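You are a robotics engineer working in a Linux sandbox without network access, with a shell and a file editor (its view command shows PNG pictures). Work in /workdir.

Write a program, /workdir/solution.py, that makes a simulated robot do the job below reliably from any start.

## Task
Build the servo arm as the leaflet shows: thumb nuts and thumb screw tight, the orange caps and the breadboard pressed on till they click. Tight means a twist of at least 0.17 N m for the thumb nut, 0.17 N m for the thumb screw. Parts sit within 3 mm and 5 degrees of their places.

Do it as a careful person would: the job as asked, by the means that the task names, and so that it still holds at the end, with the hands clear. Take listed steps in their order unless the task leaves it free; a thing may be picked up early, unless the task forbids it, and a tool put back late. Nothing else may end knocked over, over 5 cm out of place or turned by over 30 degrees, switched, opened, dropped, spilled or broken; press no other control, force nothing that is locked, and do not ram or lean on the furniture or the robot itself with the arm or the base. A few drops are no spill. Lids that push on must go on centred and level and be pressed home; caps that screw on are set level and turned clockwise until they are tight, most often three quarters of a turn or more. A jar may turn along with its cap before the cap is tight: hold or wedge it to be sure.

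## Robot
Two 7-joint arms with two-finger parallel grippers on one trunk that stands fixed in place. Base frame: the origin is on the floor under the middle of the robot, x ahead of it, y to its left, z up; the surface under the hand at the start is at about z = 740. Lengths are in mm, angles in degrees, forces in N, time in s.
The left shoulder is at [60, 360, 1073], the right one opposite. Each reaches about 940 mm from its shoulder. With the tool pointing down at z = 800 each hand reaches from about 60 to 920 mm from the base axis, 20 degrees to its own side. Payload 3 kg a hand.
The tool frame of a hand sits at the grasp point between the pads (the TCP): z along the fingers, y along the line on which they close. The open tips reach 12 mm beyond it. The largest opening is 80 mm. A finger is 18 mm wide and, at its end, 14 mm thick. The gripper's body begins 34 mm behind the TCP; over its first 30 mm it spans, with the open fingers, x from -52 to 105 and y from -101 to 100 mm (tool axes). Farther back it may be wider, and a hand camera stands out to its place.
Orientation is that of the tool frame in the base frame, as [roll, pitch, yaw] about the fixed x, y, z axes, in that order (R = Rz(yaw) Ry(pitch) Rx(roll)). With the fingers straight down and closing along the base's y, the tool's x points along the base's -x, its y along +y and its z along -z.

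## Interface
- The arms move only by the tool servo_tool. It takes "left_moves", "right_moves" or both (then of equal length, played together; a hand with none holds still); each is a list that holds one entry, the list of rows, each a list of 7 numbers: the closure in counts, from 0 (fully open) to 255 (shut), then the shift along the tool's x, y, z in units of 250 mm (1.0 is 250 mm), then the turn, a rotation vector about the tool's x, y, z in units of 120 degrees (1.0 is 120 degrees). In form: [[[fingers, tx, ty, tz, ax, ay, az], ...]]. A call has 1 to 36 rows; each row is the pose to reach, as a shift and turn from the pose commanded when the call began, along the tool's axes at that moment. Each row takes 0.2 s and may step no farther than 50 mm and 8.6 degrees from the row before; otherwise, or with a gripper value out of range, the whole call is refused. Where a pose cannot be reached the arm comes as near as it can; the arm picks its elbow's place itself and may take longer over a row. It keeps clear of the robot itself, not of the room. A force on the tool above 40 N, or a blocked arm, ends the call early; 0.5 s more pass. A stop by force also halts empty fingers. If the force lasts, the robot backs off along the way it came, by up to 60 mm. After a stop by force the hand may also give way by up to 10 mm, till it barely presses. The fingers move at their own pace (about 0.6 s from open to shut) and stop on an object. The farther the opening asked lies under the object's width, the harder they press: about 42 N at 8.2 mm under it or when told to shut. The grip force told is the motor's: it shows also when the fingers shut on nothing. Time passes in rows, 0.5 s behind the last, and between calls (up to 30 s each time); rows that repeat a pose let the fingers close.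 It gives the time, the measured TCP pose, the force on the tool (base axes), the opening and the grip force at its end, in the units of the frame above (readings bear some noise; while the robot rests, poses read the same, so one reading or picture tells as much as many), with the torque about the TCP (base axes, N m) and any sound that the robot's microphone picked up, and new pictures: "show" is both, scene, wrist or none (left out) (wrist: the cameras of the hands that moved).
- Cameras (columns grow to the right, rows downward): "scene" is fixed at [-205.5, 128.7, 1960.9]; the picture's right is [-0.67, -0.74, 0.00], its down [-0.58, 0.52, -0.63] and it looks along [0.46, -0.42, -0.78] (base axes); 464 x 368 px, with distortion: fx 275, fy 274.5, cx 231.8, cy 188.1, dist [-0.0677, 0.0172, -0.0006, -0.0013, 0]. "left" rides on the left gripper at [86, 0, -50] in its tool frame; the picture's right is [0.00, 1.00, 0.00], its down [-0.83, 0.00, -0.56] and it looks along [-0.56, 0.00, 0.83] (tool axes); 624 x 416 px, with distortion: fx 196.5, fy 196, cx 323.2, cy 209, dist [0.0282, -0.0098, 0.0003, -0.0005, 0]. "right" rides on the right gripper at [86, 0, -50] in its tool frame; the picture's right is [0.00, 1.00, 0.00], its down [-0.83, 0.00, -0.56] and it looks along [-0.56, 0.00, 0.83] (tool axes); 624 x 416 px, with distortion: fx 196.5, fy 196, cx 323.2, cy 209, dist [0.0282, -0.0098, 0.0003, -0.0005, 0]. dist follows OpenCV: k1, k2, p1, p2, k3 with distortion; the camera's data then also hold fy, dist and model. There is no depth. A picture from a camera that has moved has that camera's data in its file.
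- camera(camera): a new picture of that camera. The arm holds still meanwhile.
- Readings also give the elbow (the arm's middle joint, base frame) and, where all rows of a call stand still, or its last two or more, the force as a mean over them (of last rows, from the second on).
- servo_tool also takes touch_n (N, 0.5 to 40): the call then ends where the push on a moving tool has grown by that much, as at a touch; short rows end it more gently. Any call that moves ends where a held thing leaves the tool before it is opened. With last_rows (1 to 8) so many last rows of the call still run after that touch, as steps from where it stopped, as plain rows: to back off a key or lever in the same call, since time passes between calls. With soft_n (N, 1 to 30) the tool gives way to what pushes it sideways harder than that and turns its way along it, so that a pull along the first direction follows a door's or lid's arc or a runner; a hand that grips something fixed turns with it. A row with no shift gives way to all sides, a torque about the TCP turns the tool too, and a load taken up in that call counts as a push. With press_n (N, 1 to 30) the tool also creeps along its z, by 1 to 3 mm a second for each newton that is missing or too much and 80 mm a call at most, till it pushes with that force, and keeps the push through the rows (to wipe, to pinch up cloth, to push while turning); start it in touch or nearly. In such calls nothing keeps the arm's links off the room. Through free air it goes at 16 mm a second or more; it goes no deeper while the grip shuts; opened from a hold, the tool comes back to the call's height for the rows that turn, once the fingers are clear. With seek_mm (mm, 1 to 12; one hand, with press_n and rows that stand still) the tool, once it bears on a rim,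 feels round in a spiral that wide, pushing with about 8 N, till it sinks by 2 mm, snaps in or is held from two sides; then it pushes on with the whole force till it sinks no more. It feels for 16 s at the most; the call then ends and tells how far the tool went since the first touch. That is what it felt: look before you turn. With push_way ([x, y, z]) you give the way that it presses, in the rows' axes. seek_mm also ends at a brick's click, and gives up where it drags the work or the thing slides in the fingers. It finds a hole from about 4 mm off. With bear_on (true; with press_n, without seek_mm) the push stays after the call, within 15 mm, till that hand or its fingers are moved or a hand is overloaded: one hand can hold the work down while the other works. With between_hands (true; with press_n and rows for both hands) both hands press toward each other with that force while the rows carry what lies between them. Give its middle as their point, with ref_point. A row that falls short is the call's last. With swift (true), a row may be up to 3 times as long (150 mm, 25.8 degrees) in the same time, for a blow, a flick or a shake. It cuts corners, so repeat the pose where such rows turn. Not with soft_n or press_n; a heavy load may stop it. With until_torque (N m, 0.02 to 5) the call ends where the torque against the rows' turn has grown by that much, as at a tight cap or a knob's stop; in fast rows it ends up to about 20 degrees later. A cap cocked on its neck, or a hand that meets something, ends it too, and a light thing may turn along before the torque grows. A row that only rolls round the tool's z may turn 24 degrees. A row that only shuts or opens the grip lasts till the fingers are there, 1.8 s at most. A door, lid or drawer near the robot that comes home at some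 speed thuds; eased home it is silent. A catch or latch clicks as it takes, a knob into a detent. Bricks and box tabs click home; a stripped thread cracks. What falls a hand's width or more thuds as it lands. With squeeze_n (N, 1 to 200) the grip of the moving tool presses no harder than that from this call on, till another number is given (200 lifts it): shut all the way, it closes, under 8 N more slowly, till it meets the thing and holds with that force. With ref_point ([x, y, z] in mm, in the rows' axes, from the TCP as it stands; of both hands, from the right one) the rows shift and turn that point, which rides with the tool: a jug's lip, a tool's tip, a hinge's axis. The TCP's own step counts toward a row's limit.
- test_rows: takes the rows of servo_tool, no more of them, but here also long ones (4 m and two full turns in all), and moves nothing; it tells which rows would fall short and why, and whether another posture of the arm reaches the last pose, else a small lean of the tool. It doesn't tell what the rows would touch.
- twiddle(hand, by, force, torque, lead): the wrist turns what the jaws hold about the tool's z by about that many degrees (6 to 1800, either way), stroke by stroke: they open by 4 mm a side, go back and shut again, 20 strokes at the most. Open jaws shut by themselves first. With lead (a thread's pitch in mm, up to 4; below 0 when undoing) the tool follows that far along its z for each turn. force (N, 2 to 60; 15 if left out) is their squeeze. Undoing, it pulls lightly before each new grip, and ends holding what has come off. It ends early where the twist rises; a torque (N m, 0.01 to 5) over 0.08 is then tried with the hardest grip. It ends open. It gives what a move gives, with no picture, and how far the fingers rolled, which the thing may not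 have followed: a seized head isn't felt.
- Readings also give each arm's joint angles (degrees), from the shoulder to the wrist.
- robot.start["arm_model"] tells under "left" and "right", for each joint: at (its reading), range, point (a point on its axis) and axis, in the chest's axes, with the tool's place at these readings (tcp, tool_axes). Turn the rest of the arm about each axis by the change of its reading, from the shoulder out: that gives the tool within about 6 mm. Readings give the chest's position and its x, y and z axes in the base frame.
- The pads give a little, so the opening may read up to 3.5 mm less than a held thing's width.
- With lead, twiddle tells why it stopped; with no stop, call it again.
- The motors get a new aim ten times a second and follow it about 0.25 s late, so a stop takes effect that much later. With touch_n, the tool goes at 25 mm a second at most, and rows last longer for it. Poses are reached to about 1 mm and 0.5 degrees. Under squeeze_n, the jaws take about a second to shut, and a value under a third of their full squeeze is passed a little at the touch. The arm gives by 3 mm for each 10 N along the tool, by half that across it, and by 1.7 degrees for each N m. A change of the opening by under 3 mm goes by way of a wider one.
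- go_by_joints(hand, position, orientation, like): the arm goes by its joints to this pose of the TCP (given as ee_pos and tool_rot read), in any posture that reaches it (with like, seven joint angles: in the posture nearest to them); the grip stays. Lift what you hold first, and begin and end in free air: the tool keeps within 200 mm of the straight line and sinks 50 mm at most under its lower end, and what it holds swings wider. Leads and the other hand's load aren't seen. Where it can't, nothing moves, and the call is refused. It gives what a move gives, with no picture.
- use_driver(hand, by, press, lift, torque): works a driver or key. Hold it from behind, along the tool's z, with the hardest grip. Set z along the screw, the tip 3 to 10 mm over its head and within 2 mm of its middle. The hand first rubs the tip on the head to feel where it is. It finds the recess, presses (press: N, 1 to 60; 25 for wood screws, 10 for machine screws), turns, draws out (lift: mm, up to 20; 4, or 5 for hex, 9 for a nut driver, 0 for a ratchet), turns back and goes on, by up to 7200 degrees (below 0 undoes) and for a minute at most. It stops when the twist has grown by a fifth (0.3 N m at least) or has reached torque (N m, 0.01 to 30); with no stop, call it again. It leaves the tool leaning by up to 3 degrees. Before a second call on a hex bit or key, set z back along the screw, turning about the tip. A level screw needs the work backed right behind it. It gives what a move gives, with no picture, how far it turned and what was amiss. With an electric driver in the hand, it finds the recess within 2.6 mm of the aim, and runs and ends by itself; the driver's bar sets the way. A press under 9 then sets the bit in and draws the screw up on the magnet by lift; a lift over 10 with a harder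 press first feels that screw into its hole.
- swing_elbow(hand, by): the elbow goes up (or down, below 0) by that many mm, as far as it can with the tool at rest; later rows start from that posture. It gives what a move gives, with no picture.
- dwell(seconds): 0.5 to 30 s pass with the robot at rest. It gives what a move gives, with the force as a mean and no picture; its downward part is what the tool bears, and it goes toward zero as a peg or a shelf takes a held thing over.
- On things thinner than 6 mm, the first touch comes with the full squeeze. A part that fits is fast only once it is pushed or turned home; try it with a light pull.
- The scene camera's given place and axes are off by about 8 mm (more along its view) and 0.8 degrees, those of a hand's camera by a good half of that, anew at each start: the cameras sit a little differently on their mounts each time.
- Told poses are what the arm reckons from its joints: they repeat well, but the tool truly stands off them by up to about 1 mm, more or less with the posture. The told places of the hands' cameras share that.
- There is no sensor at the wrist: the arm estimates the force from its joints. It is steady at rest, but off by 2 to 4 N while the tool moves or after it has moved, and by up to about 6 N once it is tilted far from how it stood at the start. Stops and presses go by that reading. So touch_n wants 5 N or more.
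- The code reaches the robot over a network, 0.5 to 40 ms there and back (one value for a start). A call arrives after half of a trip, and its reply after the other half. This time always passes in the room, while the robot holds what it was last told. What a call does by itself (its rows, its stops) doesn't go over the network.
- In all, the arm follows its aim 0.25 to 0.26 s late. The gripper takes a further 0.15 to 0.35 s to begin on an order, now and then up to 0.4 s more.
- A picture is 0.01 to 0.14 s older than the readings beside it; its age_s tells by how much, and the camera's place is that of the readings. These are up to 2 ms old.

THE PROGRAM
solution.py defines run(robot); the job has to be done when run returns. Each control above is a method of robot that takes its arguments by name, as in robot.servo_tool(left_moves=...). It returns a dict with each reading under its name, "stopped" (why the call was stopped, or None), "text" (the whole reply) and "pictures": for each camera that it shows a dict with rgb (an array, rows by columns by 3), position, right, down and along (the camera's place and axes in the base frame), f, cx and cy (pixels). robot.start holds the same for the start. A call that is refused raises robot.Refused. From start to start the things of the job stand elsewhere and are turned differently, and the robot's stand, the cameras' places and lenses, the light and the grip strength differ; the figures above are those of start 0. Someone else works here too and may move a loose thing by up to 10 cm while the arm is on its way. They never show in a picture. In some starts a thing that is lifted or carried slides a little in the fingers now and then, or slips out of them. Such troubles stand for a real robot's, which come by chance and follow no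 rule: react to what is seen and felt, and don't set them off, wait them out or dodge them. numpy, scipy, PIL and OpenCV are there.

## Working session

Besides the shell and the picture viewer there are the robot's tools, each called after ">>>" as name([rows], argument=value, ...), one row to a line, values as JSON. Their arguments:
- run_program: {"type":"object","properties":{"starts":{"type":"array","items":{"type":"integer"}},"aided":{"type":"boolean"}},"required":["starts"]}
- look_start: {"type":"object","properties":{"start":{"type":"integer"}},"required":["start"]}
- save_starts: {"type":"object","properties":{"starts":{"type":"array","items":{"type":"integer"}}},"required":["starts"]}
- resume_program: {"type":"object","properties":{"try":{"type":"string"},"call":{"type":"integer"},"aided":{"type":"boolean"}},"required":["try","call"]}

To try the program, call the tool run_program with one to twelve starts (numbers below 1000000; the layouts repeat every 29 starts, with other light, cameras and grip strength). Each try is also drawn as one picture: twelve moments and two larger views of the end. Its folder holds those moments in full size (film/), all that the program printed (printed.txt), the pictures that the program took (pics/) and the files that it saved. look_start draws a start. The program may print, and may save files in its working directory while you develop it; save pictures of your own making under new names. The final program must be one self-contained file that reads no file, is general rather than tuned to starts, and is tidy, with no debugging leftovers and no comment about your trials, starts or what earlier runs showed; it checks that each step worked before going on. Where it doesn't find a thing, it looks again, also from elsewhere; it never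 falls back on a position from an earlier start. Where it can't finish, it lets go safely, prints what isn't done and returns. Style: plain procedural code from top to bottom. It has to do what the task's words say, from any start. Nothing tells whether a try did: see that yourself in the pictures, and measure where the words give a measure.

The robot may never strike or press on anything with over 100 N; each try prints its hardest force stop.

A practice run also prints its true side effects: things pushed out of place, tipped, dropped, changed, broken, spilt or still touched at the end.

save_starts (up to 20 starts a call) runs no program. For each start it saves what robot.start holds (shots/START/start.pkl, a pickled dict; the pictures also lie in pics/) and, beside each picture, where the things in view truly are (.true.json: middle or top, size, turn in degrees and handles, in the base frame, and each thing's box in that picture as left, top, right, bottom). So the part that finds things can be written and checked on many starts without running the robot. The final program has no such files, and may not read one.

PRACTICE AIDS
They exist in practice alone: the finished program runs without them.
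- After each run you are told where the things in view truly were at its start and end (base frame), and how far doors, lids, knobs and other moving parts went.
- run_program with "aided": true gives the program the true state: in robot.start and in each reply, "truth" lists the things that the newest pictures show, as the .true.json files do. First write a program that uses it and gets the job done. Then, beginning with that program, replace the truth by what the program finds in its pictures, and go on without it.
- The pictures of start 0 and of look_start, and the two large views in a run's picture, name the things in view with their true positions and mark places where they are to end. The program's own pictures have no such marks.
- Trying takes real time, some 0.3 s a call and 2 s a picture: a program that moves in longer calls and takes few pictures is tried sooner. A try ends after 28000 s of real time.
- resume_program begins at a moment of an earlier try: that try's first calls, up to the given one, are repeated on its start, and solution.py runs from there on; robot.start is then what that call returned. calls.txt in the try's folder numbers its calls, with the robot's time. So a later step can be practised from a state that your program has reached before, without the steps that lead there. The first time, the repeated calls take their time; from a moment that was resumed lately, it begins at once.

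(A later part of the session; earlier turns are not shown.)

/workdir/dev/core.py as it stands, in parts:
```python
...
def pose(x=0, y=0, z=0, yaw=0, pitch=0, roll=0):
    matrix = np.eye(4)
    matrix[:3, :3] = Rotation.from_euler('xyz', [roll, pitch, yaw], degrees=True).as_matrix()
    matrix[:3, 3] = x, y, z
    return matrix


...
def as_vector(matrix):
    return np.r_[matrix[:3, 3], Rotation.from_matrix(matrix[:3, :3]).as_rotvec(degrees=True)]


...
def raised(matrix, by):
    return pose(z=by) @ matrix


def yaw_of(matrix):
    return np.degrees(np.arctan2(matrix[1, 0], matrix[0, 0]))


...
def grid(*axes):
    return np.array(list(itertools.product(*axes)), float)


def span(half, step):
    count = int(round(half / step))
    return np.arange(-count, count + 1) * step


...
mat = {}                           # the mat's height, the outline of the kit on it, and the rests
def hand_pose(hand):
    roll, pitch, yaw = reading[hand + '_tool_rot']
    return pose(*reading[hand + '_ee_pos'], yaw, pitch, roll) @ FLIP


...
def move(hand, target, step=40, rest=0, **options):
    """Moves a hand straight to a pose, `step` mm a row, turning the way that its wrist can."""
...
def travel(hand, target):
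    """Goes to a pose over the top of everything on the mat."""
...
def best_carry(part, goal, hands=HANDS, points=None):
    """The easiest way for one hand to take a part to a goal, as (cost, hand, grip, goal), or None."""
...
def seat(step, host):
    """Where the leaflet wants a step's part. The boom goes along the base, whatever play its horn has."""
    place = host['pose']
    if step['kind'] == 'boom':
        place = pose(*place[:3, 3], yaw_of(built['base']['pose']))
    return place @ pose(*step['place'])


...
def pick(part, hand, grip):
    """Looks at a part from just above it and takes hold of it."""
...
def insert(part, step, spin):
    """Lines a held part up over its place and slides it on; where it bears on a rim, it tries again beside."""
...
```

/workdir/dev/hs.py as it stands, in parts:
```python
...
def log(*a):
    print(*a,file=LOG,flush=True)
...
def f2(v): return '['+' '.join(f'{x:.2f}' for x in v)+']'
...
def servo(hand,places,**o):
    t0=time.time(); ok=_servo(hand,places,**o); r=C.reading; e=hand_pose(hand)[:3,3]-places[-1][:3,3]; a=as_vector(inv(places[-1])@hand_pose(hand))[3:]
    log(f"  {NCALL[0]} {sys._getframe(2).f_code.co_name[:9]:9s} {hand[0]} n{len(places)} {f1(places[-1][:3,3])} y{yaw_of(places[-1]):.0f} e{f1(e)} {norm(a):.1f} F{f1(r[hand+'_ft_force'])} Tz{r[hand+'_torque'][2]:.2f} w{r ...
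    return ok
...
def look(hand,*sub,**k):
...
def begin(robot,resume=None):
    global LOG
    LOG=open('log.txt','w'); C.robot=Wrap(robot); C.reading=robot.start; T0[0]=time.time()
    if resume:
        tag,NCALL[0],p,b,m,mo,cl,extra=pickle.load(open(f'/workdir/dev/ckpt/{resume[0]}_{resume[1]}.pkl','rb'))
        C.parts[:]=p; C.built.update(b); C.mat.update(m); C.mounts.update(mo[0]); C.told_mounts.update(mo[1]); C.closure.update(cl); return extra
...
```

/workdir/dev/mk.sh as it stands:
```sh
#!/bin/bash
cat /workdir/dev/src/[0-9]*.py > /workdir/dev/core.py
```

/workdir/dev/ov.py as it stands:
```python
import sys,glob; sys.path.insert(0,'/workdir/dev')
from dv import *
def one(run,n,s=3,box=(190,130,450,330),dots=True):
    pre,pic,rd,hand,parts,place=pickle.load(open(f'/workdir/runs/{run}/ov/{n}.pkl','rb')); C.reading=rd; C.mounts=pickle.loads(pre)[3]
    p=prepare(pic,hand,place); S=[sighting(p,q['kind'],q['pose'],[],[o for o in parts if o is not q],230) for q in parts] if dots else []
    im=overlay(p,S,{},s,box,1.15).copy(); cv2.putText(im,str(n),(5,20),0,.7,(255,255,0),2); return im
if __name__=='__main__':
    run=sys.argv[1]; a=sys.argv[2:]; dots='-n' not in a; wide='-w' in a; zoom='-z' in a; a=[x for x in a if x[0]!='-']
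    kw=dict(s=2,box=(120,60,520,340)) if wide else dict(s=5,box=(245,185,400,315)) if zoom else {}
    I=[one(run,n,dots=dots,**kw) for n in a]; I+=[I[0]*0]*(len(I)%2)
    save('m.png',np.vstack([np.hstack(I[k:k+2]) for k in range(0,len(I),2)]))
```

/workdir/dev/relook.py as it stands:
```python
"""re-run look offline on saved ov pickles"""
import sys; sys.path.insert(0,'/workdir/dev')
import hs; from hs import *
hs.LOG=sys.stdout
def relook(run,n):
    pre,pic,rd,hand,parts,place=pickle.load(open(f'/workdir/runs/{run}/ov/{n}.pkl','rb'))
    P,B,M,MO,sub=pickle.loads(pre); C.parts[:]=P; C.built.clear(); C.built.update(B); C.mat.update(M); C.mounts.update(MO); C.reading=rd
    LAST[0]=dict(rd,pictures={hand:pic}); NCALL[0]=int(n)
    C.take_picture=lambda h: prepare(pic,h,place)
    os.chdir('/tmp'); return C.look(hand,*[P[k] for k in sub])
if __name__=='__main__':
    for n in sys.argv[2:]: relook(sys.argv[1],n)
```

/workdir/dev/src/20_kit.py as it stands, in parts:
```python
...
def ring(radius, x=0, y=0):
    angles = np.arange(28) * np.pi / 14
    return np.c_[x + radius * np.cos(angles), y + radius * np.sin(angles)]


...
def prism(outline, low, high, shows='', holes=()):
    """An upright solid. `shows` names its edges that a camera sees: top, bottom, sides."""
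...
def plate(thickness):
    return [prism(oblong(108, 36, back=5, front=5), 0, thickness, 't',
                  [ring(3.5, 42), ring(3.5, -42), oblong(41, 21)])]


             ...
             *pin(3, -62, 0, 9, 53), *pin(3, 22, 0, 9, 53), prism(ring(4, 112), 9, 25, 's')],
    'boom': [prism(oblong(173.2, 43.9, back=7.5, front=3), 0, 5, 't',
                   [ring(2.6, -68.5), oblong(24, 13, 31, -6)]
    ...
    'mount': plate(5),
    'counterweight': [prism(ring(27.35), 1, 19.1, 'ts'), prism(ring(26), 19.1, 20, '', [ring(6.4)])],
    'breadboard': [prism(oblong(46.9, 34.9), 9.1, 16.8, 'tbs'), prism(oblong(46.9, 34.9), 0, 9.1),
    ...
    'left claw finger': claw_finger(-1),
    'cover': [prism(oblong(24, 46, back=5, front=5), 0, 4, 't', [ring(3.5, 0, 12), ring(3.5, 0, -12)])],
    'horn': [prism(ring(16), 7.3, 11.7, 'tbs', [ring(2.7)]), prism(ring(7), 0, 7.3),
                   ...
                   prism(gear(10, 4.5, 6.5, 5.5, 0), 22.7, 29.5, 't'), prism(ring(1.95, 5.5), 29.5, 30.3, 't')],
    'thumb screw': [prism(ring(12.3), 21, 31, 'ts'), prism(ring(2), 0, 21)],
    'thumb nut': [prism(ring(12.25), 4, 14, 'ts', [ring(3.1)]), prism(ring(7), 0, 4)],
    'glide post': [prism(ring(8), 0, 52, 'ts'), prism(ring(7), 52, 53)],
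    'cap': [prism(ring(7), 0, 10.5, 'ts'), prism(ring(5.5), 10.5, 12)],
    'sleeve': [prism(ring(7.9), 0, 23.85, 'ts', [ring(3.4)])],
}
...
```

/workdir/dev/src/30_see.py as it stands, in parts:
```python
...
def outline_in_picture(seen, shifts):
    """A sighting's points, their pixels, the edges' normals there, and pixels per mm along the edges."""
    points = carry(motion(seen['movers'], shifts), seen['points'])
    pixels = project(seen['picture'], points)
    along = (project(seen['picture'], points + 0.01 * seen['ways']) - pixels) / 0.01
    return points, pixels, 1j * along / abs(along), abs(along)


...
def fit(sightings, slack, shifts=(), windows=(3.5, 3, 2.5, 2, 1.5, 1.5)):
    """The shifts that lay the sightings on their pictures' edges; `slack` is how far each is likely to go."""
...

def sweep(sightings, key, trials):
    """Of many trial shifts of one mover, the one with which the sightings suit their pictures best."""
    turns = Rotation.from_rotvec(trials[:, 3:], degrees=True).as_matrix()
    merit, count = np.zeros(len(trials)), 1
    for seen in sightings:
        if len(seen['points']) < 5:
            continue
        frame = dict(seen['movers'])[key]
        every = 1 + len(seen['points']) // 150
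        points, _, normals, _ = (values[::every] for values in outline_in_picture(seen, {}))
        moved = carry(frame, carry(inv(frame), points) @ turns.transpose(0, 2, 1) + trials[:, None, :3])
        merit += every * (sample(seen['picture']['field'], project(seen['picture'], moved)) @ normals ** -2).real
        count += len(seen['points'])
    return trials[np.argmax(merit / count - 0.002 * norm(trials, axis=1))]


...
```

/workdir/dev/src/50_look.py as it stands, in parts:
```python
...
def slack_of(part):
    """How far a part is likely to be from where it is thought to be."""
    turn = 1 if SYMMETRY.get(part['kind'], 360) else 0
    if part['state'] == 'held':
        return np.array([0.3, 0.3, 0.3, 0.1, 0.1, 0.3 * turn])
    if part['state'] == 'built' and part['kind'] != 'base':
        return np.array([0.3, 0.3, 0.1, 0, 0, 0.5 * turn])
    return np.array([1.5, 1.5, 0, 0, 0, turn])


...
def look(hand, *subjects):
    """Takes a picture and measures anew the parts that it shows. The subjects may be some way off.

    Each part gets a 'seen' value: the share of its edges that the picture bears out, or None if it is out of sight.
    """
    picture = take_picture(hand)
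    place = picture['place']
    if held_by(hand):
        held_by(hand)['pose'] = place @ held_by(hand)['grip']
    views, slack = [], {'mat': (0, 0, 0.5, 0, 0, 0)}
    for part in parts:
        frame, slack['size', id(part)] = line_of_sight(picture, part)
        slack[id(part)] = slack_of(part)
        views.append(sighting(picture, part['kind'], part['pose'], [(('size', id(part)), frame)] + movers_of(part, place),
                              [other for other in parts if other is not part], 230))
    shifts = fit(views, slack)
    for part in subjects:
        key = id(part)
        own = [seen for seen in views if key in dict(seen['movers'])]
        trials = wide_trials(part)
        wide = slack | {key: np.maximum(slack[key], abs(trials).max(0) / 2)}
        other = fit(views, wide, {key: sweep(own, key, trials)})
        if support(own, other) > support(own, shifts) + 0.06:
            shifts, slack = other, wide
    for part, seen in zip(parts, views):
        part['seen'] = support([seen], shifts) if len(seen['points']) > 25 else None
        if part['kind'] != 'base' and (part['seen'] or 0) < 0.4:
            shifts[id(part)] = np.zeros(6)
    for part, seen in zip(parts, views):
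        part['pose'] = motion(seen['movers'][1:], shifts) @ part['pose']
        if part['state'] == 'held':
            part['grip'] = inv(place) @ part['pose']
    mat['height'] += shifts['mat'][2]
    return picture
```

```bash
cd /workdir; awk '$1>=97 && $1<=135 || $1>=172 && $1<=177 || $1>=189 && $1<=224' runs/014_start0/log.txt | grep -v LOOK | cut -c1-150
```

```text
  97 move      l n5 [772.9 41.5 831.5] y-75 e[-0.7 0.2 -0.4] 0.5 F[0.2 -0.1 -0.5] Tz0.07 w14.7/41.7 t154 3.5s 
  99 move      l n2 [773.2 42.0 825.6] y-75 e[0.1 0.2 0.1] 0.4 F[-1.4 -0.8 -1.5] Tz-0.05 w14.7/41.8 t155 2.4s 
  100 move      l n7 [773.2 42.0 820.1] y-75 e[0.6 0.2 3.1] 0.3 F[-1.4 1.2 4.3] Tz-0.06 w14.7/41.6 t157 5.2s 
  101 move      l n3 [773.2 42.0 831.1] y-75 e[-0.4 -0.9 -4.3] 0.5 F[-0.2 -0.3 -1.6] Tz-0.12 w14.7/42.5 t158 3.1s 
  103 move      l n2 [773.1 41.9 825.7] y-75 e[0.1 0.2 0.8] 0.3 F[-0.3 0.2 -0.2] Tz0.04 w14.7/42.7 t159 2.4s 
  104 insert    l n1 [773.2 41.9 825.9] y-75 e[0.0 0.4 -0.2] 0.2 F[-0.2 0.7 -0.1] Tz0.09 w14.7/41.7 t160 1.3s 
  105 insert    l n1 [773.2 42.0 825.7] y-75 e[0.0 0.3 -0.1] 0.3 F[-0.2 0.0 -0.2] Tz0.09 w14.7/42.1 t161 1.1s 
  106 insert    l n1 [773.2 42.0 825.7] y-75 e[0.0 0.3 0.0] 0.2 F[-0.5 -0.2 -0.1] Tz0.07 w14.7/42.0 t162 1.2s 
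  107 insert    l n1 [773.2 42.0 825.7] y-75 e[-0.8 -0.5 -0.2] 0.3 F[-0.3 0.0 -0.6] Tz0.05 w14.7/42.1 t162 1.4s 
  108 move      l n7 [773.1 41.9 820.2] y-75 e[0.5 0.0 2.8] 0.3 F[-1.9 0.6 3.2] Tz0.09 w14.7/42.0 t164 4.3s 
  109 move      l n3 [773.1 41.9 831.2] y-75 e[-0.4 -0.4 -2.3] 0.3 F[-0.2 1.0 -0.8] Tz-0.07 w14.7/41.7 t165 2.2s 
  111 move      l n2 [773.0 40.9 825.7] y-75 e[0.4 0.2 0.2] 0.3 F[-0.3 0.0 -0.7] Tz0.06 w14.7/42.1 t167 2.0s 
  112 insert    l n1 [773.1 41.0 825.7] y-75 e[0.6 -0.1 -0.7] 0.3 F[-1.1 -0.1 -1.1] Tz0.09 w14.7/42.0 t167 1.9s 
  113 insert    l n1 [773.2 40.9 825.5] y-75 e[-0.3 -0.6 0.7] 0.2 F[0.0 -0.6 -2.4] Tz-0.07 w14.7/41.4 t168 1.2s 
  114 insert    l n1 [773.0 40.7 825.8] y-75 e[-0.1 0.8 -0.8] 0.4 F[-1.2 -0.1 -0.8] Tz-0.08 w14.7/42.5 t169 1.4s 
  115 insert    l n1 [773.0 41.1 825.5] y-75 e[-0.2 0.3 0.6] 0.3 F[-0.7 -0.5 -1.2] Tz-0.08 w14.7/42.0 t169 1.3s 
  116 move      l n7 [773.0 40.9 820.2] y-75 e[-0.5 -0.1 2.3] 0.2 F[-3.6 1.3 3.9] Tz0.03 w14.7/42.2 t171 4.6s 
  117 move      l n3 [773.0 41.8 831.2] y-75 e[-0.1 -0.0 -3.0] 0.2 F[-0.3 0.4 -2.3] Tz-0.12 w14.7/42.4 t172 2.6s 
  119 move      l n2 [774.0 41.6 825.7] y-75 e[0.1 0.1 0.4] 0.3 F[-1.5 -0.2 -0.5] Tz0.02 w14.7/41.8 t174 2.0s 
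  120 move      l n7 [774.0 41.6 820.2] y-75 e[0.9 0.0 2.9] 0.3 F[-1.9 0.0 4.8] Tz0.04 w14.7/41.9 t176 4.2s 
  121 move      l n3 [773.1 41.6 831.2] y-75 e[-0.1 -0.5 -3.5] 0.5 F[0.6 0.0 -1.4] Tz-0.13 w14.7/42.3 t177 3.1s 
  123 move      l n2 [773.0 42.6 825.6] y-75 e[-0.2 0.1 0.5] 0.2 F[-0.2 -0.2 -2.1] Tz-0.03 w14.7/41.8 t178 2.0s 
  124 move      l n8 [773.0 42.6 820.1] y-75 e[0.6 -0.0 2.8] 0.3 F[-2.4 1.6 4.5] Tz0.08 w14.7/41.7 t180 4.2s 
  125 move      l n3 [773.0 41.7 831.1] y-75 e[-0.5 -0.0 -3.2] 0.2 F[-0.3 -0.1 -1.7] Tz-0.02 w14.7/42.5 t181 2.4s 
  127 move      l n2 [772.3 41.7 825.8] y-75 e[-0.1 0.1 -0.2] 0.5 F[0.5 -0.1 -1.4] Tz0.02 w14.7/42.1 t182 2.0s 
  128 move      l n7 [772.3 41.7 820.3] y-75 e[0.2 -0.2 2.7] 0.2 F[-1.0 -0.2 3.1] Tz0.10 w14.7/42.1 t184 3.9s 
  129 move      l n3 [773.2 41.7 831.3] y-75 e[-0.0 0.6 -1.9] 0.1 F[0.0 -0.7 -1.4] Tz-0.08 w14.7/42.4 t185 2.1s 
  131 move      l n2 [773.0 39.9 825.8] y-75 e[-0.3 0.4 0.6] 0.0 F[-0.5 0.5 -0.5] Tz0.06 w14.7/41.7 t187 1.6s 
  132 insert    l n1 [772.9 40.0 826.0] y-75 e[0.4 -0.4 -1.3] 0.1 F[0.0 0.2 -0.4] Tz0.06 w14.7/41.8 t187 1.2s 
  133 insert    l n1 [773.1 39.8 825.5] y-75 e[-0.1 0.2 0.3] 0.5 F[0.3 -0.5 -1.0] Tz0.10 w14.7/41.4 t188 1.1s 
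  134 move      l n7 [773.0 39.9 820.3] y-75 e[-0.6 -0.2 1.8] 0.0 F[-1.7 -0.1 2.2] Tz0.13 w14.7/41.6 t190 3.7s 
  135 move      l n3 [773.0 41.6 831.3] y-75 e[-0.3 -0.2 -1.6] 0.1 F[-2.0 1.6 -1.9] Tz-0.05 w14.7/42.5 t191 2.5s 
  172 move      l n2 [771.8 40.3 826.0] y-75 e[-0.2 -0.1 0.3] 0.4 F[-0.2 0.5 -1.3] Tz0.05 w14.7/41.7 t226 2.0s 
  173 move      l n7 [771.8 40.3 820.5] y-75 e[-0.1 -0.3 -0.3] 0.4 F[-0.4 -0.1 -0.5] Tz0.06 w14.7/41.9 t227 3.2s 
  174 move      l n16 [771.8 40.3 778.5] y-75 e[0.2 -0.0 0.4] 0.2 F[0.2 -1.1 -0.8] Tz0.12 w14.7/42.1 t231 7.4s {'touch_n': 10}
  175 let_go    l n3 [772.0 40.3 778.9] y-75 e[0.0 0.1 0.0] 0.5 F[0.2 -0.3 -0.9] Tz0.02 w23.8/0.0 t232 2.5s 
  176 move      l n6 [772.0 40.4 818.9] y-75 e[-0.1 0.0 -0.4] 0.1 F[0.1 -0.7 -2.3] Tz-0.23 w23.8/0.1 t234 1.7s 
  189 move      l n6 [771.8 -42.0 832.0] y-45 e[0.6 -0.3 -0.2] 0.3 F[-1.0 0.4 -0.9] Tz0.12 w15.0/41.6 t251 2.2s 
  191 move      l n2 [772.1 -41.9 826.9] y-45 e[-0.2 -0.3 -0.5] 0.3 F[-0.8 1.0 -0.4] Tz0.09 w15.0/42.0 t252 1.6s 
  192 move      l n7 [772.1 -41.9 821.4] y-45 e[-0.2 -0.7 3.2] 0.3 F[-3.0 1.0 3.6] Tz0.04 w15.0/42.1 t254 3.2s 
  193 move      l n3 [772.1 -41.9 832.4] y-45 e[0.1 1.0 -3.4] 0.3 F[-0.1 0.7 -2.5] Tz-0.15 w15.0/41.9 t255 2.4s 
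  195 move      l n2 [772.0 -42.1 826.9] y-45 e[-0.2 -0.3 0.1] 0.3 F[-1.0 0.0 -2.0] Tz-0.06 w15.0/42.0 t256 1.6s 
  196 insert    l n1 [771.9 -42.2 827.0] y-45 e[-0.0 -0.0 0.0] 0.5 F[-0.6 -0.1 -1.8] Tz0.01 w15.0/41.9 t257 1.1s 
  197 move      l n7 [772.0 -42.1 821.4] y-45 e[-0.4 -0.6 2.7] 0.3 F[-3.1 0.9 4.5] Tz0.07 w15.0/42.1 t259 3.5s 
  198 move      l n3 [772.0 -42.1 832.4] y-45 e[0.2 1.0 -2.5] 0.3 F[-1.2 0.8 -1.8] Tz-0.09 w15.0/42.0 t260 2.4s 
  200 move      l n2 [772.0 -42.8 826.8] y-45 e[-0.0 -0.1 0.4] 0.2 F[-0.8 -0.2 -1.3] Tz0.05 w15.0/42.5 t261 1.2s 
  201 move      l n7 [772.0 -42.8 821.3] y-45 e[-0.0 -0.2 3.3] 0.3 F[-2.9 1.3 3.5] Tz0.06 w15.0/42.0 t263 4.1s 
  202 move      l n3 [772.0 -41.9 832.3] y-45 e[0.2 0.4 -4.0] 0.3 F[-1.0 0.1 -1.5] Tz-0.06 w15.0/42.2 t264 2.0s 
  204 move      l n2 [772.9 -42.1 826.9] y-45 e[0.0 -0.2 0.6] 0.5 F[-1.2 0.4 -0.8] Tz-0.02 w15.0/41.9 t266 1.7s 
  205 move      l n8 [772.9 -42.1 821.4] y-45 e[0.5 -0.3 3.8] 0.1 F[-1.4 -0.1 5.0] Tz0.10 w15.0/41.6 t268 3.7s 
  206 move      l n3 [772.0 -42.0 832.4] y-45 e[-0.4 -0.2 -4.6] 0.3 F[-0.7 0.3 -1.6] Tz-0.01 w15.0/42.1 t269 2.1s 
  208 move      l n2 [771.8 -41.0 827.2] y-45 e[0.2 0.4 0.9] 0.3 F[-0.6 -0.1 -1.7] Tz0.07 w15.0/42.1 t270 1.4s 
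  209 insert    l n1 [771.9 -40.9 827.5] y-45 e[-0.2 0.4 0.2] 0.3 F[-0.2 -0.6 -0.3] Tz0.05 w15.0/41.6 t271 1.0s 
  210 insert    l n1 [771.8 -40.9 827.4] y-45 e[-0.2 0.1 -0.9] 0.3 F[-0.7 -0.5 -1.3] Tz0.10 w15.0/42.2 t271 0.9s 
  211 insert    l n1 [771.8 -41.0 827.0] y-45 e[0.0 -0.6 0.3] 0.5 F[-0.4 -0.3 -1.5] Tz0.15 w15.0/42.4 t272 0.7s 
  212 insert    l n1 [771.8 -41.2 827.2] y-45 e[0.4 -0.2 0.4] 0.3 F[0.6 0.0 -2.0] Tz0.08 w15.0/41.8 t273 0.9s 
  213 move      l n7 [771.8 -41.0 821.7] y-45 e[0.1 0.0 3.3] 0.2 F[-1.8 1.0 4.2] Tz0.10 w15.0/42.0 t275 4.0s 
  214 move      l n3 [771.8 -41.9 832.7] y-45 e[-0.6 0.4 -3.6] 0.7 F[-1.2 1.1 -1.7] Tz-0.03 w15.0/42.1 t276 1.5s 
  216 move      l n2 [771.2 -42.1 826.9] y-45 e[0.8 -0.0 0.2] 0.2 F[-0.1 0.8 -1.0] Tz0.00 w15.0/42.2 t277 1.6s 
  217 insert    l n1 [771.5 -42.1 827.0] y-45 e[-0.9 -0.0 0.3] 0.1 F[0.0 1.3 -0.8] Tz0.01 w15.0/42.5 t278 0.8s 
  218 insert    l n1 [771.0 -42.1 827.0] y-45 e[-0.5 -0.0 0.1] 0.2 F[0.1 1.1 -1.4] Tz0.01 w15.0/42.3 t279 0.6s 
  219 insert    l n1 [771.0 -42.1 827.0] y-45 e[0.9 0.2 -0.4] 0.6 F[0.1 0.3 -2.4] Tz-0.04 w15.0/42.1 t279 0.9s 
  220 insert    l n1 [771.4 -42.0 826.8] y-45 e[0.4 -0.1 -0.5] 0.4 F[0.0 -0.1 -1.9] Tz-0.04 w15.0/42.3 t280 1.0s 
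  221 move      l n7 [771.2 -42.1 821.4] y-45 e[-0.1 -0.0 0.7] 0.2 F[-0.3 0.7 -1.0] Tz0.03 w15.0/42.1 t282 3.0s 
  222 move      l n17 [771.2 -42.1 779.4] y-45 e[0.2 -0.3 1.6] 0.3 F[-0.7 1.1 2.3] Tz0.11 w15.0/41.6 t286 7.8s {'touch_n': 10}
  223 let_go    l n3 [771.4 -42.4 781.0] y-45 e[-0.4 0.1 -2.0] 0.0 F[0.2 0.1 -1.3] Tz-0.03 w24.0/0.0 t287 2.5s 
  224 move      l n6 [771.0 -42.3 819.0] y-45 e[0.3 0.6 0.4] 0.0 F[-0.1 -0.3 -2.0] Tz-0.08 w24.0/0.1 t289 1.6s 
```

```bash
cd /workdir; python dev/ov.py 014_start0 98 190 278 328 -z
```

```text
(no output)
```

View /workdir/view/m.png

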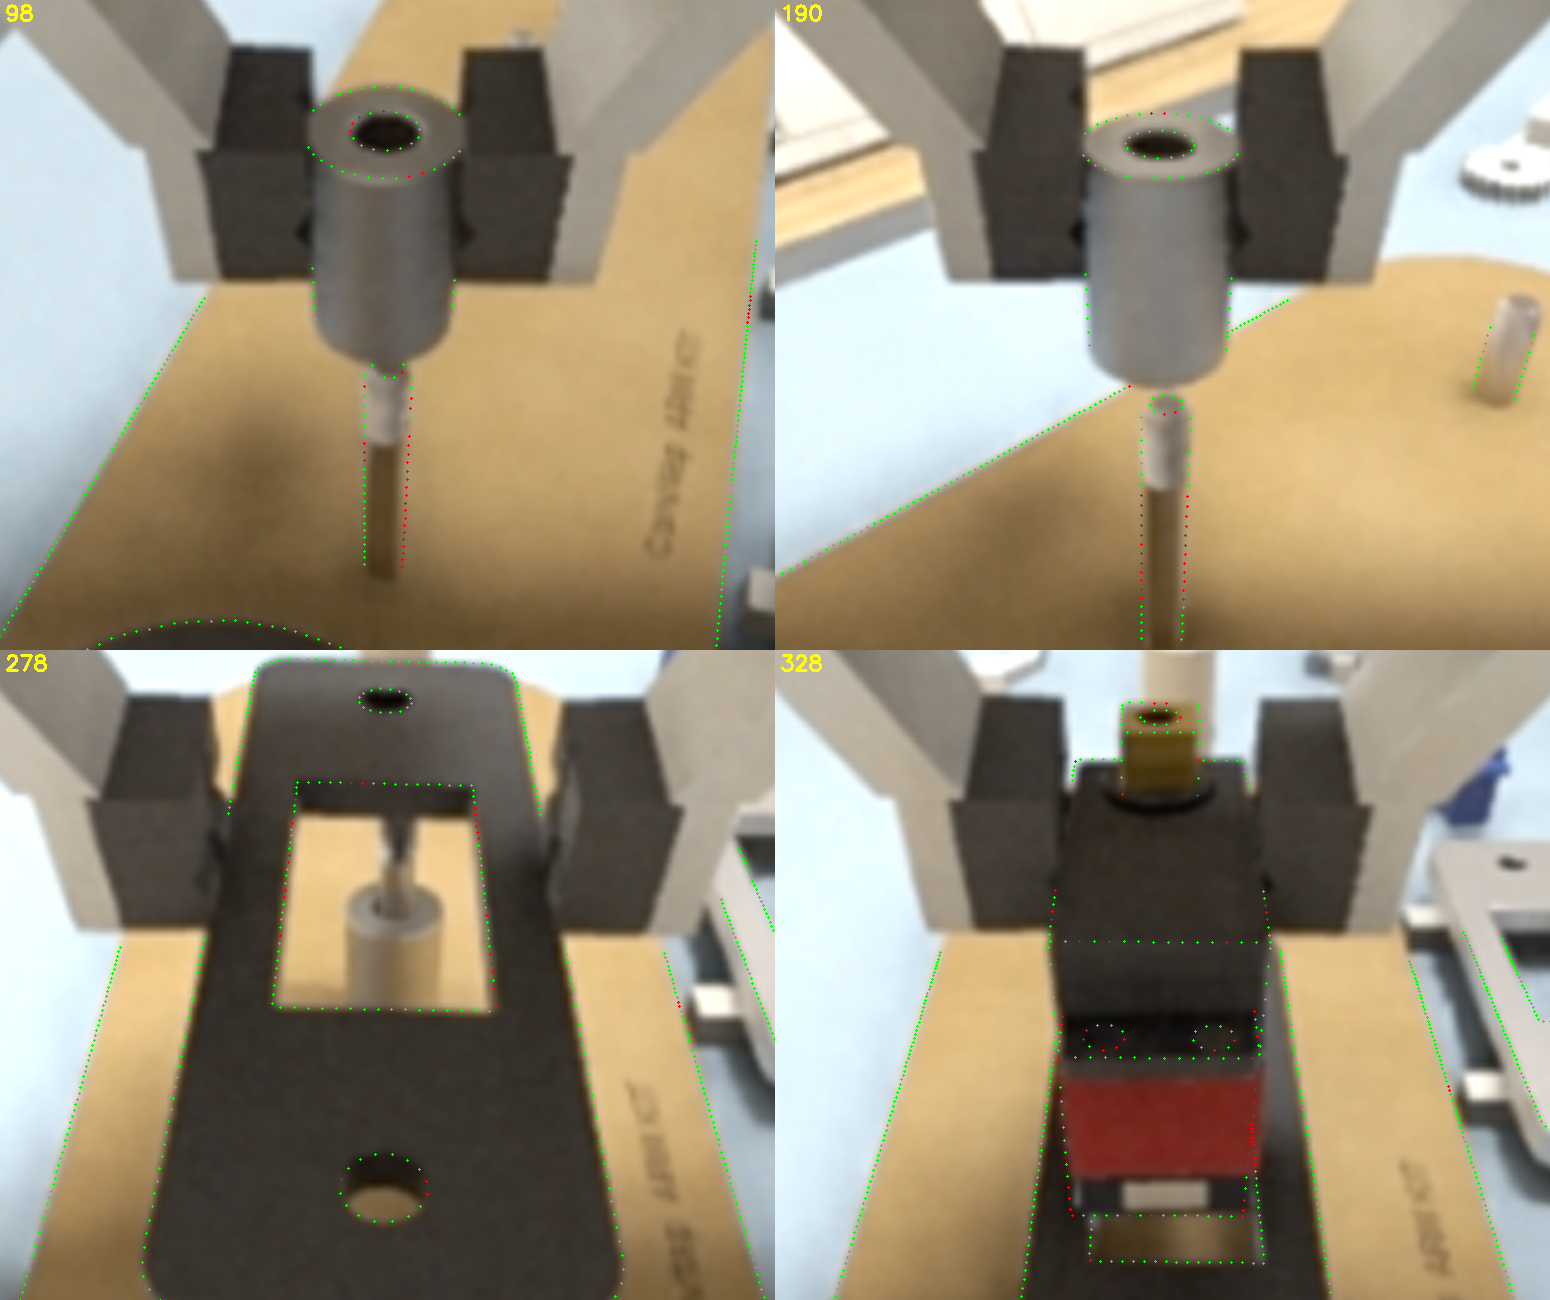

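```bash
cd /workdir; python dev/ov.py 014_start0 374 381 383 369 -w
```

```text
(no output)
```

View /workdir/view/m.png

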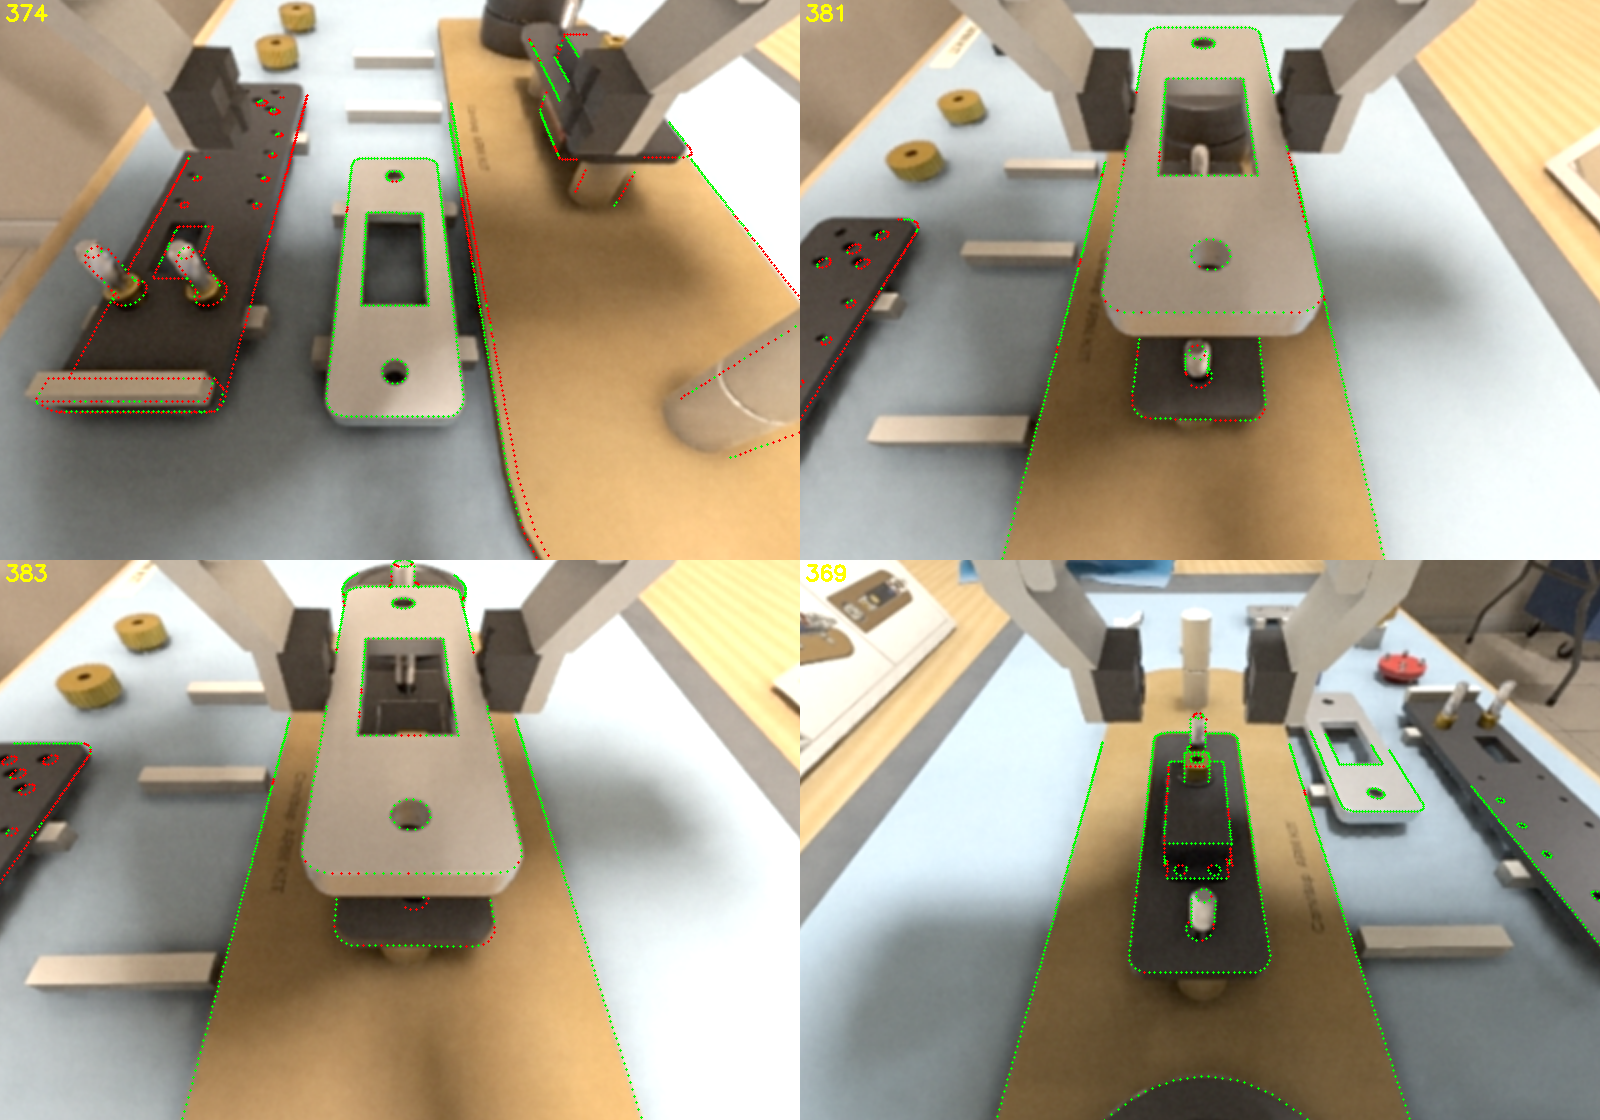

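```bash
cd /workdir; cat dev/fake.py; python - <<'E'
p='dev/src/20_kit.py'; s=open(p).read()
s=s.replace("0, thickness, 't',","0, thickness, 'tb',")
s=s.replace("front=3), 0, 5, 't',","front=3), 0, 5, 'tb',")
s=s.replace("prism(ring(27.35), 1, 19.1, 'ts')","prism(ring(27.35), 1, 19.1, 'tbs')")
s=s.replace("0, 4, 't', [ring(3.5, 0, 12)","0, 4, 'tb', [ring(3.5, 0, 12)")
s=s.replace("prism(ring(8), 0, 52, 'ts')","prism(ring(8), 0, 52, 'tbs')")
s=s.replace("prism(ring(7), 0, 10.5, 'ts')","prism(ring(7), 0, 10.5, 'tbs')")
s=s.replace("prism(ring(7.9), 0, 23.85, 'ts'","prism(ring(7.8), 0.2, 23.85, 'tbs'")
s=s.replace("prism(ring(12.25), 4, 14, 'ts'","prism(ring(12.25), 4, 14, 'tbs'")
s=s.replace("prism(ring(12.3), 21, 31, 'ts'), prism(ring(2), 0, 21)","prism(ring(12.3), 21, 31, 'tbs'), prism(ring(2), 0, 21)")
open(p,'w').write(s)
p='dev/src/50_look.py'; s=open(p).read()
s=s.replace("return np.array([0.3, 0.3, 0.3, 0.1, 0.1, 0.3 * turn])","return np.array([0.3, 0.3, 0.3, 1, 1, 0.5 * turn])")
s=s.replace("return np.array([1.5, 1.5, 0, 0, 0, turn])","return np.array([0.7, 0.7, 0, 0, 0, turn])")
s=s.replace("{'mat': (0, 0, 0.5, 0, 0, 0)}","{'mat': (1, 1, 0.5, 0, 0, 0)}")
s=s.replace("    shifts = fit(views, slack)\n","    standing = [seen for seen in views if 'mat' in dict(seen['movers'])]\n    start = {'mat': sweep(standing, 'mat', grid(span(4, 0.5), span(4, 0.5), [0], [0], [0], [0]))}\n    shifts = fit(views, slack, start)\n")
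s=s.replace("other = fit(views, wide, {key: sweep(own, key, trials)})","other = fit(views, wide, start | {key: sweep(own, key, trials, start)})")
s=s.replace("    mat['height'] += shifts['mat'][2]\n","    mat['height'] += shifts['mat'][2]\n")
open(p,'w').write(s)
p='dev/src/30_see.py'; s=open(p).read()
s=s.replace("def sweep(sightings, key, trials):","def sweep(sightings, key, trials, shifts=()):").replace("outline_in_picture(seen, {}))","outline_in_picture(seen, shifts))")
open(p,'w').write(s)
E
bash dev/mk.sh; python dev/relook.py 014_start0 89 96 98 102 188 190 276 278 326 328 374 381 244
```

```text
import sys,time; sys.path.insert(0,'/workdir/dev')
from dv import *
from cal import NAMES
class R: pass
def offline_survey(s):
    P,T=load_survey(s); P=[p for p in P if p['tag']!='start']; M=dict(C.mounts)
    d=pickle.load(open(f'/workdir/shots/{s}/start.pkl','rb')); C.robot=R(); C.robot.start=d; C.reading=d; C.parts.clear(); C.built.clear()
    C.photograph_mat=lambda *a:list(P)
    C.survey(); return P,T
if __name__=='__main__':
  cp=C.check_place; log={}
  def chk(kind,*a):
    r=cp(kind,*a); log.setdefault(kind,[]).append(r); return r
  C.check_place=chk
  for s in map(int,sys.argv[1:]):
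    t0=time.time(); log.clear(); P,T=offline_survey(s); err=[]
    for t in T:
        k=NAMES[t['name']]; q=min((p for p in C.parts if p['kind']==k),key=lambda p:norm(p['pose'][:2,3]-t['centre'][:2]))
        err.append((norm(q['pose'][:2,3]-t['centre'][:2]),abs(wrap(yaw_of(q['pose'])-t['yaw'],SYMMETRY.get(k,360) or 1e-3))))
    print(s,f'{time.time()-t0:.0f}s mat {C.mat["height"]:.2f}',C.mounts['left'][:3,3],C.mounts['right'][:3,3],np.max(err,0),flush=True)
    o=[]
    for k,L in log.items():
        tr=lambda pl:any(p['kind']==k and norm(p['pose'][:3,3]-pl[:3,3])<3 and abs(wrap(yaw_of(p['pose'])-yaw_of(pl),SYMMETRY.get(k,360) or 1))<6 for p in C.parts)
        o.append(f"{k[:7]} {max(m for m,pl in L if tr(pl))*100:.0f}/{max([0]+[m for m,pl in L if not tr(pl)])*100:.0f}")
    print('   ',' '.join(o))
    pickle.dump((C.parts,C.built,C.mat,C.mounts),open(f'/tmp/sv{s}.pkl','wb'))
  LOOK 89 dz0.59 mat748.8 SUB sleeve 0.83 d[-0.1 -0.4 0.0]; T-sleev[1.4 -0.7 -0.2]0 0.2s
  LOOK 96 dz0.11 mat748.9 SUB base 0.92 d[0.5 0.6 0.0]; count:85; count:71; HELD sleeve 0.74 d[-0.2 -0.0 -0.1] r[0.1 0.4 0.0]; T-base[1.2 -0.4 0.1]0; T-sleev[2.1 -1.4 0.1]0 tilt1 0.3s
  LOOK 98 dz-0.38 mat748.5 SUB base 0.90 d[-0.4 0.2 -0.0]; count:82; count:54; HELD sleeve 0.74 d[0.0 0.0 0.0] r[0.2 -0.1 -0.0]; T-base[1.4 0.1 -0.3]0; T-sleev[2.0 -0.7 -0.7]0 tilt2 0.3s
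  LOOK 102 dz0.13 mat748.6 SUB base 0.90 d[0.2 -0.1 -0.0]; count:83; count:76; HELD sleeve 0.81 d[0.0 -0.0 -0.0] r[0.1 -0.1 -0.0]; T-base[1.3 -0.1 -0.2]0; T-sleev[2.5 -0.6 -0.6]0 tilt1 0.3s
  LOOK 188 dz-0.38 mat748.0 SUB base 0.86 d[-0.6 -0.5 -0.0]; count:78; count:74; sleev:80; HELD sleeve 0.87 d[-0.5 -0.1 1.3] r[0.0 1.3 0.0]; T-base[0.8 0.2 -0.8]0; T-sleev[1.0 0.1 -0.6]0 0.3s
  LOOK 190 dz0.41 mat748.4 SUB base 0.90 d[-0.0 0.3 -0.0]; count:62; count:56; sleev:77; HELD sleeve 0.85 d[0.0 0.0 -0.0] r[0.1 -0.1 -0.0]; T-base[1.1 0.2 -0.4]0; T-sleev[1.4 0.3 -0.4]0 tilt2 0.3s
  LOOK 276 dz-0.13 mat748.9 SUB base 0.96 d[1.3 0.9 -0.6]; HELD mount 0.87 d[0.5 -0.1 0.3] r[0.2 -0.2 -0.0]; count:90; sleev:78; T-base[1.6 -0.5 0.1]0; T-mount[2.0 -0.2 -0.4]-0 tilt1 0.3s
  LOOK 278 dz-0.23 mat748.6 SUB base 0.97 d[-0.3 -0.0 -0.0]; HELD mount 0.85 d[0.2 0.0 -0.0] r[0.3 -0.2 -0.0]; count:92; sleev:75; T-base[1.6 -0.2 -0.2]0; T-mount[2.1 -0.7 -0.7]0 tilt1 0.3s
  LOOK 326 dz-0.35 mat748.4 SUB base 0.96 d[0.1 0.4 0.1]; mount:86; count:85; HELD pan servo 0.61 d[0.4 -0.7 0.5] r[-0.9 -0.0 0.4]; T-base[1.8 -0.3 -0.4]0; T-pan s[2.0 -0.1 -0.4]0 tilt2 0.3s
  LOOK 328 dz0.06 mat748.4 SUB base 0.96 d[0.3 -0.1 -0.0]; mount:88; count:88; HELD pan servo 0.66 d[0.1 -0.4 0.1] r[-0.7 -0.0 0.2]; T-base[1.7 -0.6 -0.4]0; T-pan s[2.2 -1.0 -0.4]1 tilt2 0.3s
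  LOOK 374 dz0.39 mat748.8 base:81; SUB clamp 0.96 d[0.6 2.7 0.1]; mount:86; pan s:63; glide:83; sleev:44; T-clamp[-1.2 0.6 -0.2]-0 0.2s
  LOOK 381 dz0.79 mat748.8 SUB base 0.95 d[-1.3 -1.4 -0.7]; HELD clamp 0.88 d[0.4 -0.1 0.5] r[-0.1 -0.2 0.1]; mount:75; T-base[-1.2 0.7 0.1]0; T-clamp[-0.9 0.9 -0.6]0 0.2s
  LOOK 244 dz0.35 mat748.9 base:84; count:75; count:65; SUB glide post 0.87 d[-2.5 1.4 0.0]; T-glide[-1.4 1.4 0.2]0 0.2s
```

```bash
cd /workdir; cat > solution.py <<'E'
import sys
sys.path.insert(0,'/workdir/dev')
from hs import *
def run(robot):
    begin(robot,('012_start0',86)); step=STEPS[2]; host=C.built['base']; slide=step['slide']
    options = [(best_carry(part, seat(step, host)), part) for part in parts if part['kind'] == step['kind'] and part['state'] == 'loose']
    (_,hand,grip,goal),part=min(options,key=lambda o:o[0][0] if o[0] else np.inf); spin = yaw_of(goal) - yaw_of(seat(step, host))
    C.pick(part,hand,grip)
    def aim(h,a=(0,0)): return raised(seat(step, host) @ pose(0,0, 0, spin) @ inv(part['grip']), h)@pose(*a)
    C.travel(hand,aim(slide+30)); C.look(hand,host,part); C.move(hand,aim(slide+12),rest=1); C.look(hand,host,part)
    for a in [(x,0) for x in (-1.5,-.7,0,.6,1.2,1.8,2.4,3,3.6)]+[(1.5,y) for y in (-2,-1.4,-.7,.7,1.4,2)]:
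        C.move(hand,aim(slide+2,a),step=5,rest=1); p0=as_vector(inv(aim(slide))@hand_pose(hand))[:3]
        C.move(hand,aim(slide-3,a),step=2.5,rest=1); p1=as_vector(inv(aim(slide))@hand_pose(hand))[:3]
        log('PROBE',a,f2(p0),f2(p1),C.reading[hand+'_ft_force'])
        C.move(hand,raised(hand_pose(hand),7))
    C.move(hand,aim(slide+12),rest=1); C.look(hand,host,part)
    C.move(hand,aim(slide+1,(-1.5,1)),step=5,rest=1)
    C.servo(hand,[hand_pose(hand)]*2,press_n=8,seek_mm=4); log('SEEK',f2(as_vector(inv(aim(slide))@hand_pose(hand))))
    C.look(hand,host,part)
E
```

```text
(no output)
```

>>> resume_program(try="012_start0", call=86, aided=true)

```text
start 0: the program ran to its end; ended at 210 s after 66 calls; force stops 0; side effects: ak sleeve0 is still touched; picture: runs/015_start0/film.png
truly, at the start (base frame, mm): fibreboard arm base middle [790.0, -25.0, 778.0], turned -90.0 degrees; counterweight middle [762.0, 201.0, 759.0], turned -90.0 degrees; spacer sleeve middle [620.0, 197.0, 761.0], turned -90.0 degrees; counterweight middle [848.0, 205.0, 759.0], turned -90.0 degrees; spacer sleeve middle [688.0, 250.0, 761.0], turned -90.0 degrees; black servo mount middle [690.0, 60.0, 759.0], turned -90.0 degrees; pan servo middle [689.0, 175.0, 771.0], turned -98.0 degrees; silver servo clamp middle [690.0, -80.0, 761.0], turned -90.0 degrees; glide post middle [765.0, 267.0, 775.0], turned -90.0 degrees; servo horn middle [620.0, -183.0, 757.0], turned -70.0 degrees; arm boom middle [620.0, -44.0, 772.0], turned -90.0 degrees; claw servo middle [687.0, -185.0, 764.0], turned -80.0 degrees; left claw finger middle [828.0, -270.0, 756.0], turned -90.0 degrees; right claw finger middle [767.0, -270.0, 756.0], turned -90.0 degrees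; claw cover middle [695.0, -303.0, 759.0], turned -90.0 degrees; thumb nut middle [618.0, 90.0, 756.0], turned -90.0 degrees
truly, at the end (base frame, mm): fibreboard arm base middle [770.0, -20.0, 778.0], turned -91.0 degrees; counterweight middle [772.0, 105.0, 768.0], turned -90.0 degrees; spacer sleeve middle [771.0, 41.0, 770.0], turned -108.0 degrees; counterweight middle [773.0, 105.0, 788.0], turned -105.0 degrees; black servo mount middle [690.0, 60.0, 759.0], turned -90.0 degrees; pan servo middle [689.0, 175.0, 771.0], turned -98.0 degrees; silver servo clamp middle [690.0, -80.0, 761.0], turned -90.0 degrees; servo horn middle [620.0, -183.0, 757.0], turned -70.0 degrees; arm boom middle [620.0, -44.0, 772.0], turned -90.0 degrees; claw servo middle [687.0, -185.0, 764.0], turned -80.0 degrees; left claw finger middle [828.0, -270.0, 756.0], turned -90.0 degrees; right claw finger middle [767.0, -270.0, 756.0], turned -90.0 degrees; claw cover middle [695.0, -303.0, 759.0], turned -90.0 degrees; thumb nut middle [618.0, 90.0, 756.0], turned -90.0 degrees; thumb screw middle [620.0, -245.0, 766.0], turned -90.0 degrees; push cap middle [688.0, -243.0, 755.0], turned -90.0 degrees
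```

```bash
cd /workdir; grep -E 'LOOK|PROBE|SEEK|!|seek' runs/015_start0/log.txt | cut -c1-400
```

```text
  LOOK 89 dz0.43 mat748.7 SUB sleeve 0.81 d[0.1 -0.2 0.0]; T-sleev[1.6 -0.5 -0.3]0 1.2s
  LOOK 100 dz-0.00 mat748.7 SUB base 0.91 d[-0.1 0.5 0.0]; count:87; count:79; HELD sleeve 0.83 d[-0.6 -0.1 0.7] r[-0.1 1.4 0.0]; T-base[1.5 -0.2 -0.1]0; T-sleev[2.0 -0.8 -0.9]0 1.6s
  LOOK 102 dz0.09 mat748.7 SUB base 0.90 d[0.0 -0.4 -0.0]; count:84; count:78; HELD sleeve 0.83 d[0.0 -0.1 0.0] r[-0.1 -0.0 0.0]; T-base[1.2 -0.2 -0.0]0; T-sleev[1.3 -1.0 0.0]0 tilt2 1.7s
PROBE (-1.5, 0) [-1.50 0.19 1.80] [-1.11 0.69 -0.21] [-1.8, 0.5, 3.1]
PROBE (-0.7, 0) [0.26 -0.28 2.25] [-1.01 0.66 -0.32] [-1.5, -0.1, 2.9]
PROBE (0, 0) [0.27 0.14 2.65] [0.00 0.18 -0.14] [-2.0, 1.0, 2.5]
PROBE (0.6, 0) [0.45 -0.42 3.05] [1.19 -0.03 -0.18] [-2.9, 0.8, 5.1]
PROBE (1.2, 0) [1.13 -0.10 2.13] [1.39 0.33 -0.18] [-2.4, 0.6, 3.7]
PROBE (1.8, 0) [1.83 -0.60 2.51] [1.65 0.56 -0.59] [-3.1, 0.5, 4.7]
PROBE (2.4, 0) [2.37 -0.12 2.39] [2.33 -0.03 -0.21] [-0.7, 0.8, 3.0]
PROBE (3, 0) [4.02 -0.25 3.05] [2.89 0.54 -0.33] [-2.6, 1.1, 4.7]
PROBE (3.6, 0) [3.49 -0.53 1.86] [4.17 0.30 -0.36] [-1.0, 0.5, 2.4]
PROBE (1.5, -2) [1.50 -1.76 1.82] [1.49 -1.16 -0.68] [-0.5, 0.7, 2.9]
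PROBE (1.5, -1.4) [1.52 -1.75 2.32] [1.05 -1.25 -0.87] [-0.9, 1.1, 2.5]
PROBE (1.5, -0.7) [1.44 -0.90 2.32] [1.23 -0.57 -0.88] [-3.3, 2.7, 2.6]
PROBE (1.5, 0.7) [1.70 0.79 2.71] [1.83 1.24 -0.50] [-2.8, 0.9, 4.5]
PROBE (1.5, 1.4) [1.32 1.31 2.82] [1.48 1.85 -0.39] [-0.5, 1.2, 3.9]
PROBE (1.5, 2) [1.24 2.57 2.42] [1.25 2.54 -0.39] [-1.3, 1.6, 4.5]
  LOOK 149 dz-0.13 mat748.6 SUB base 0.92 d[0.2 0.1 -0.0]; count:78; count:81; HELD sleeve 0.81 d[-0.0 -0.0 0.0] r[-0.0 0.0 0.0]; T-base[1.2 -0.4 -0.2]0; T-sleev[1.3 -0.7 -0.7]0 tilt1 1.5s
    ! 151 servo_tool the left tool went since the first touch: [-3.3, -3.4, -44.1] | stopped in row 2 (left hand): it sank and bears again, or is held from two sides; the commanded pose is now the measured one
  151 <module>  l n2 [774.0 44.0 824.4] y-75 e[-3.0 -3.4 -45.4] 0.6 F[-1.5 -0.5 0.0] Tz0.17 w14.7/41.5 t210 20.3s {'press_n': 8, 'seek_mm': 4}
SEEK [-0.23 -2.43 -44.12 -0.20 0.32 -0.09]
  LOOK 152 dz0.22 mat748.8 SUB base 0.88 d[-0.0 -0.4 -0.3]; count:66; count:63; HELD sleeve 0.69 d[1.0 -0.0 -0.1] r[-0.1 -2.8 0.0]; T-base[1.8 -0.3 0.1]0; T-sleev[2.2 -1.3 -0.6]0 1.8s
```

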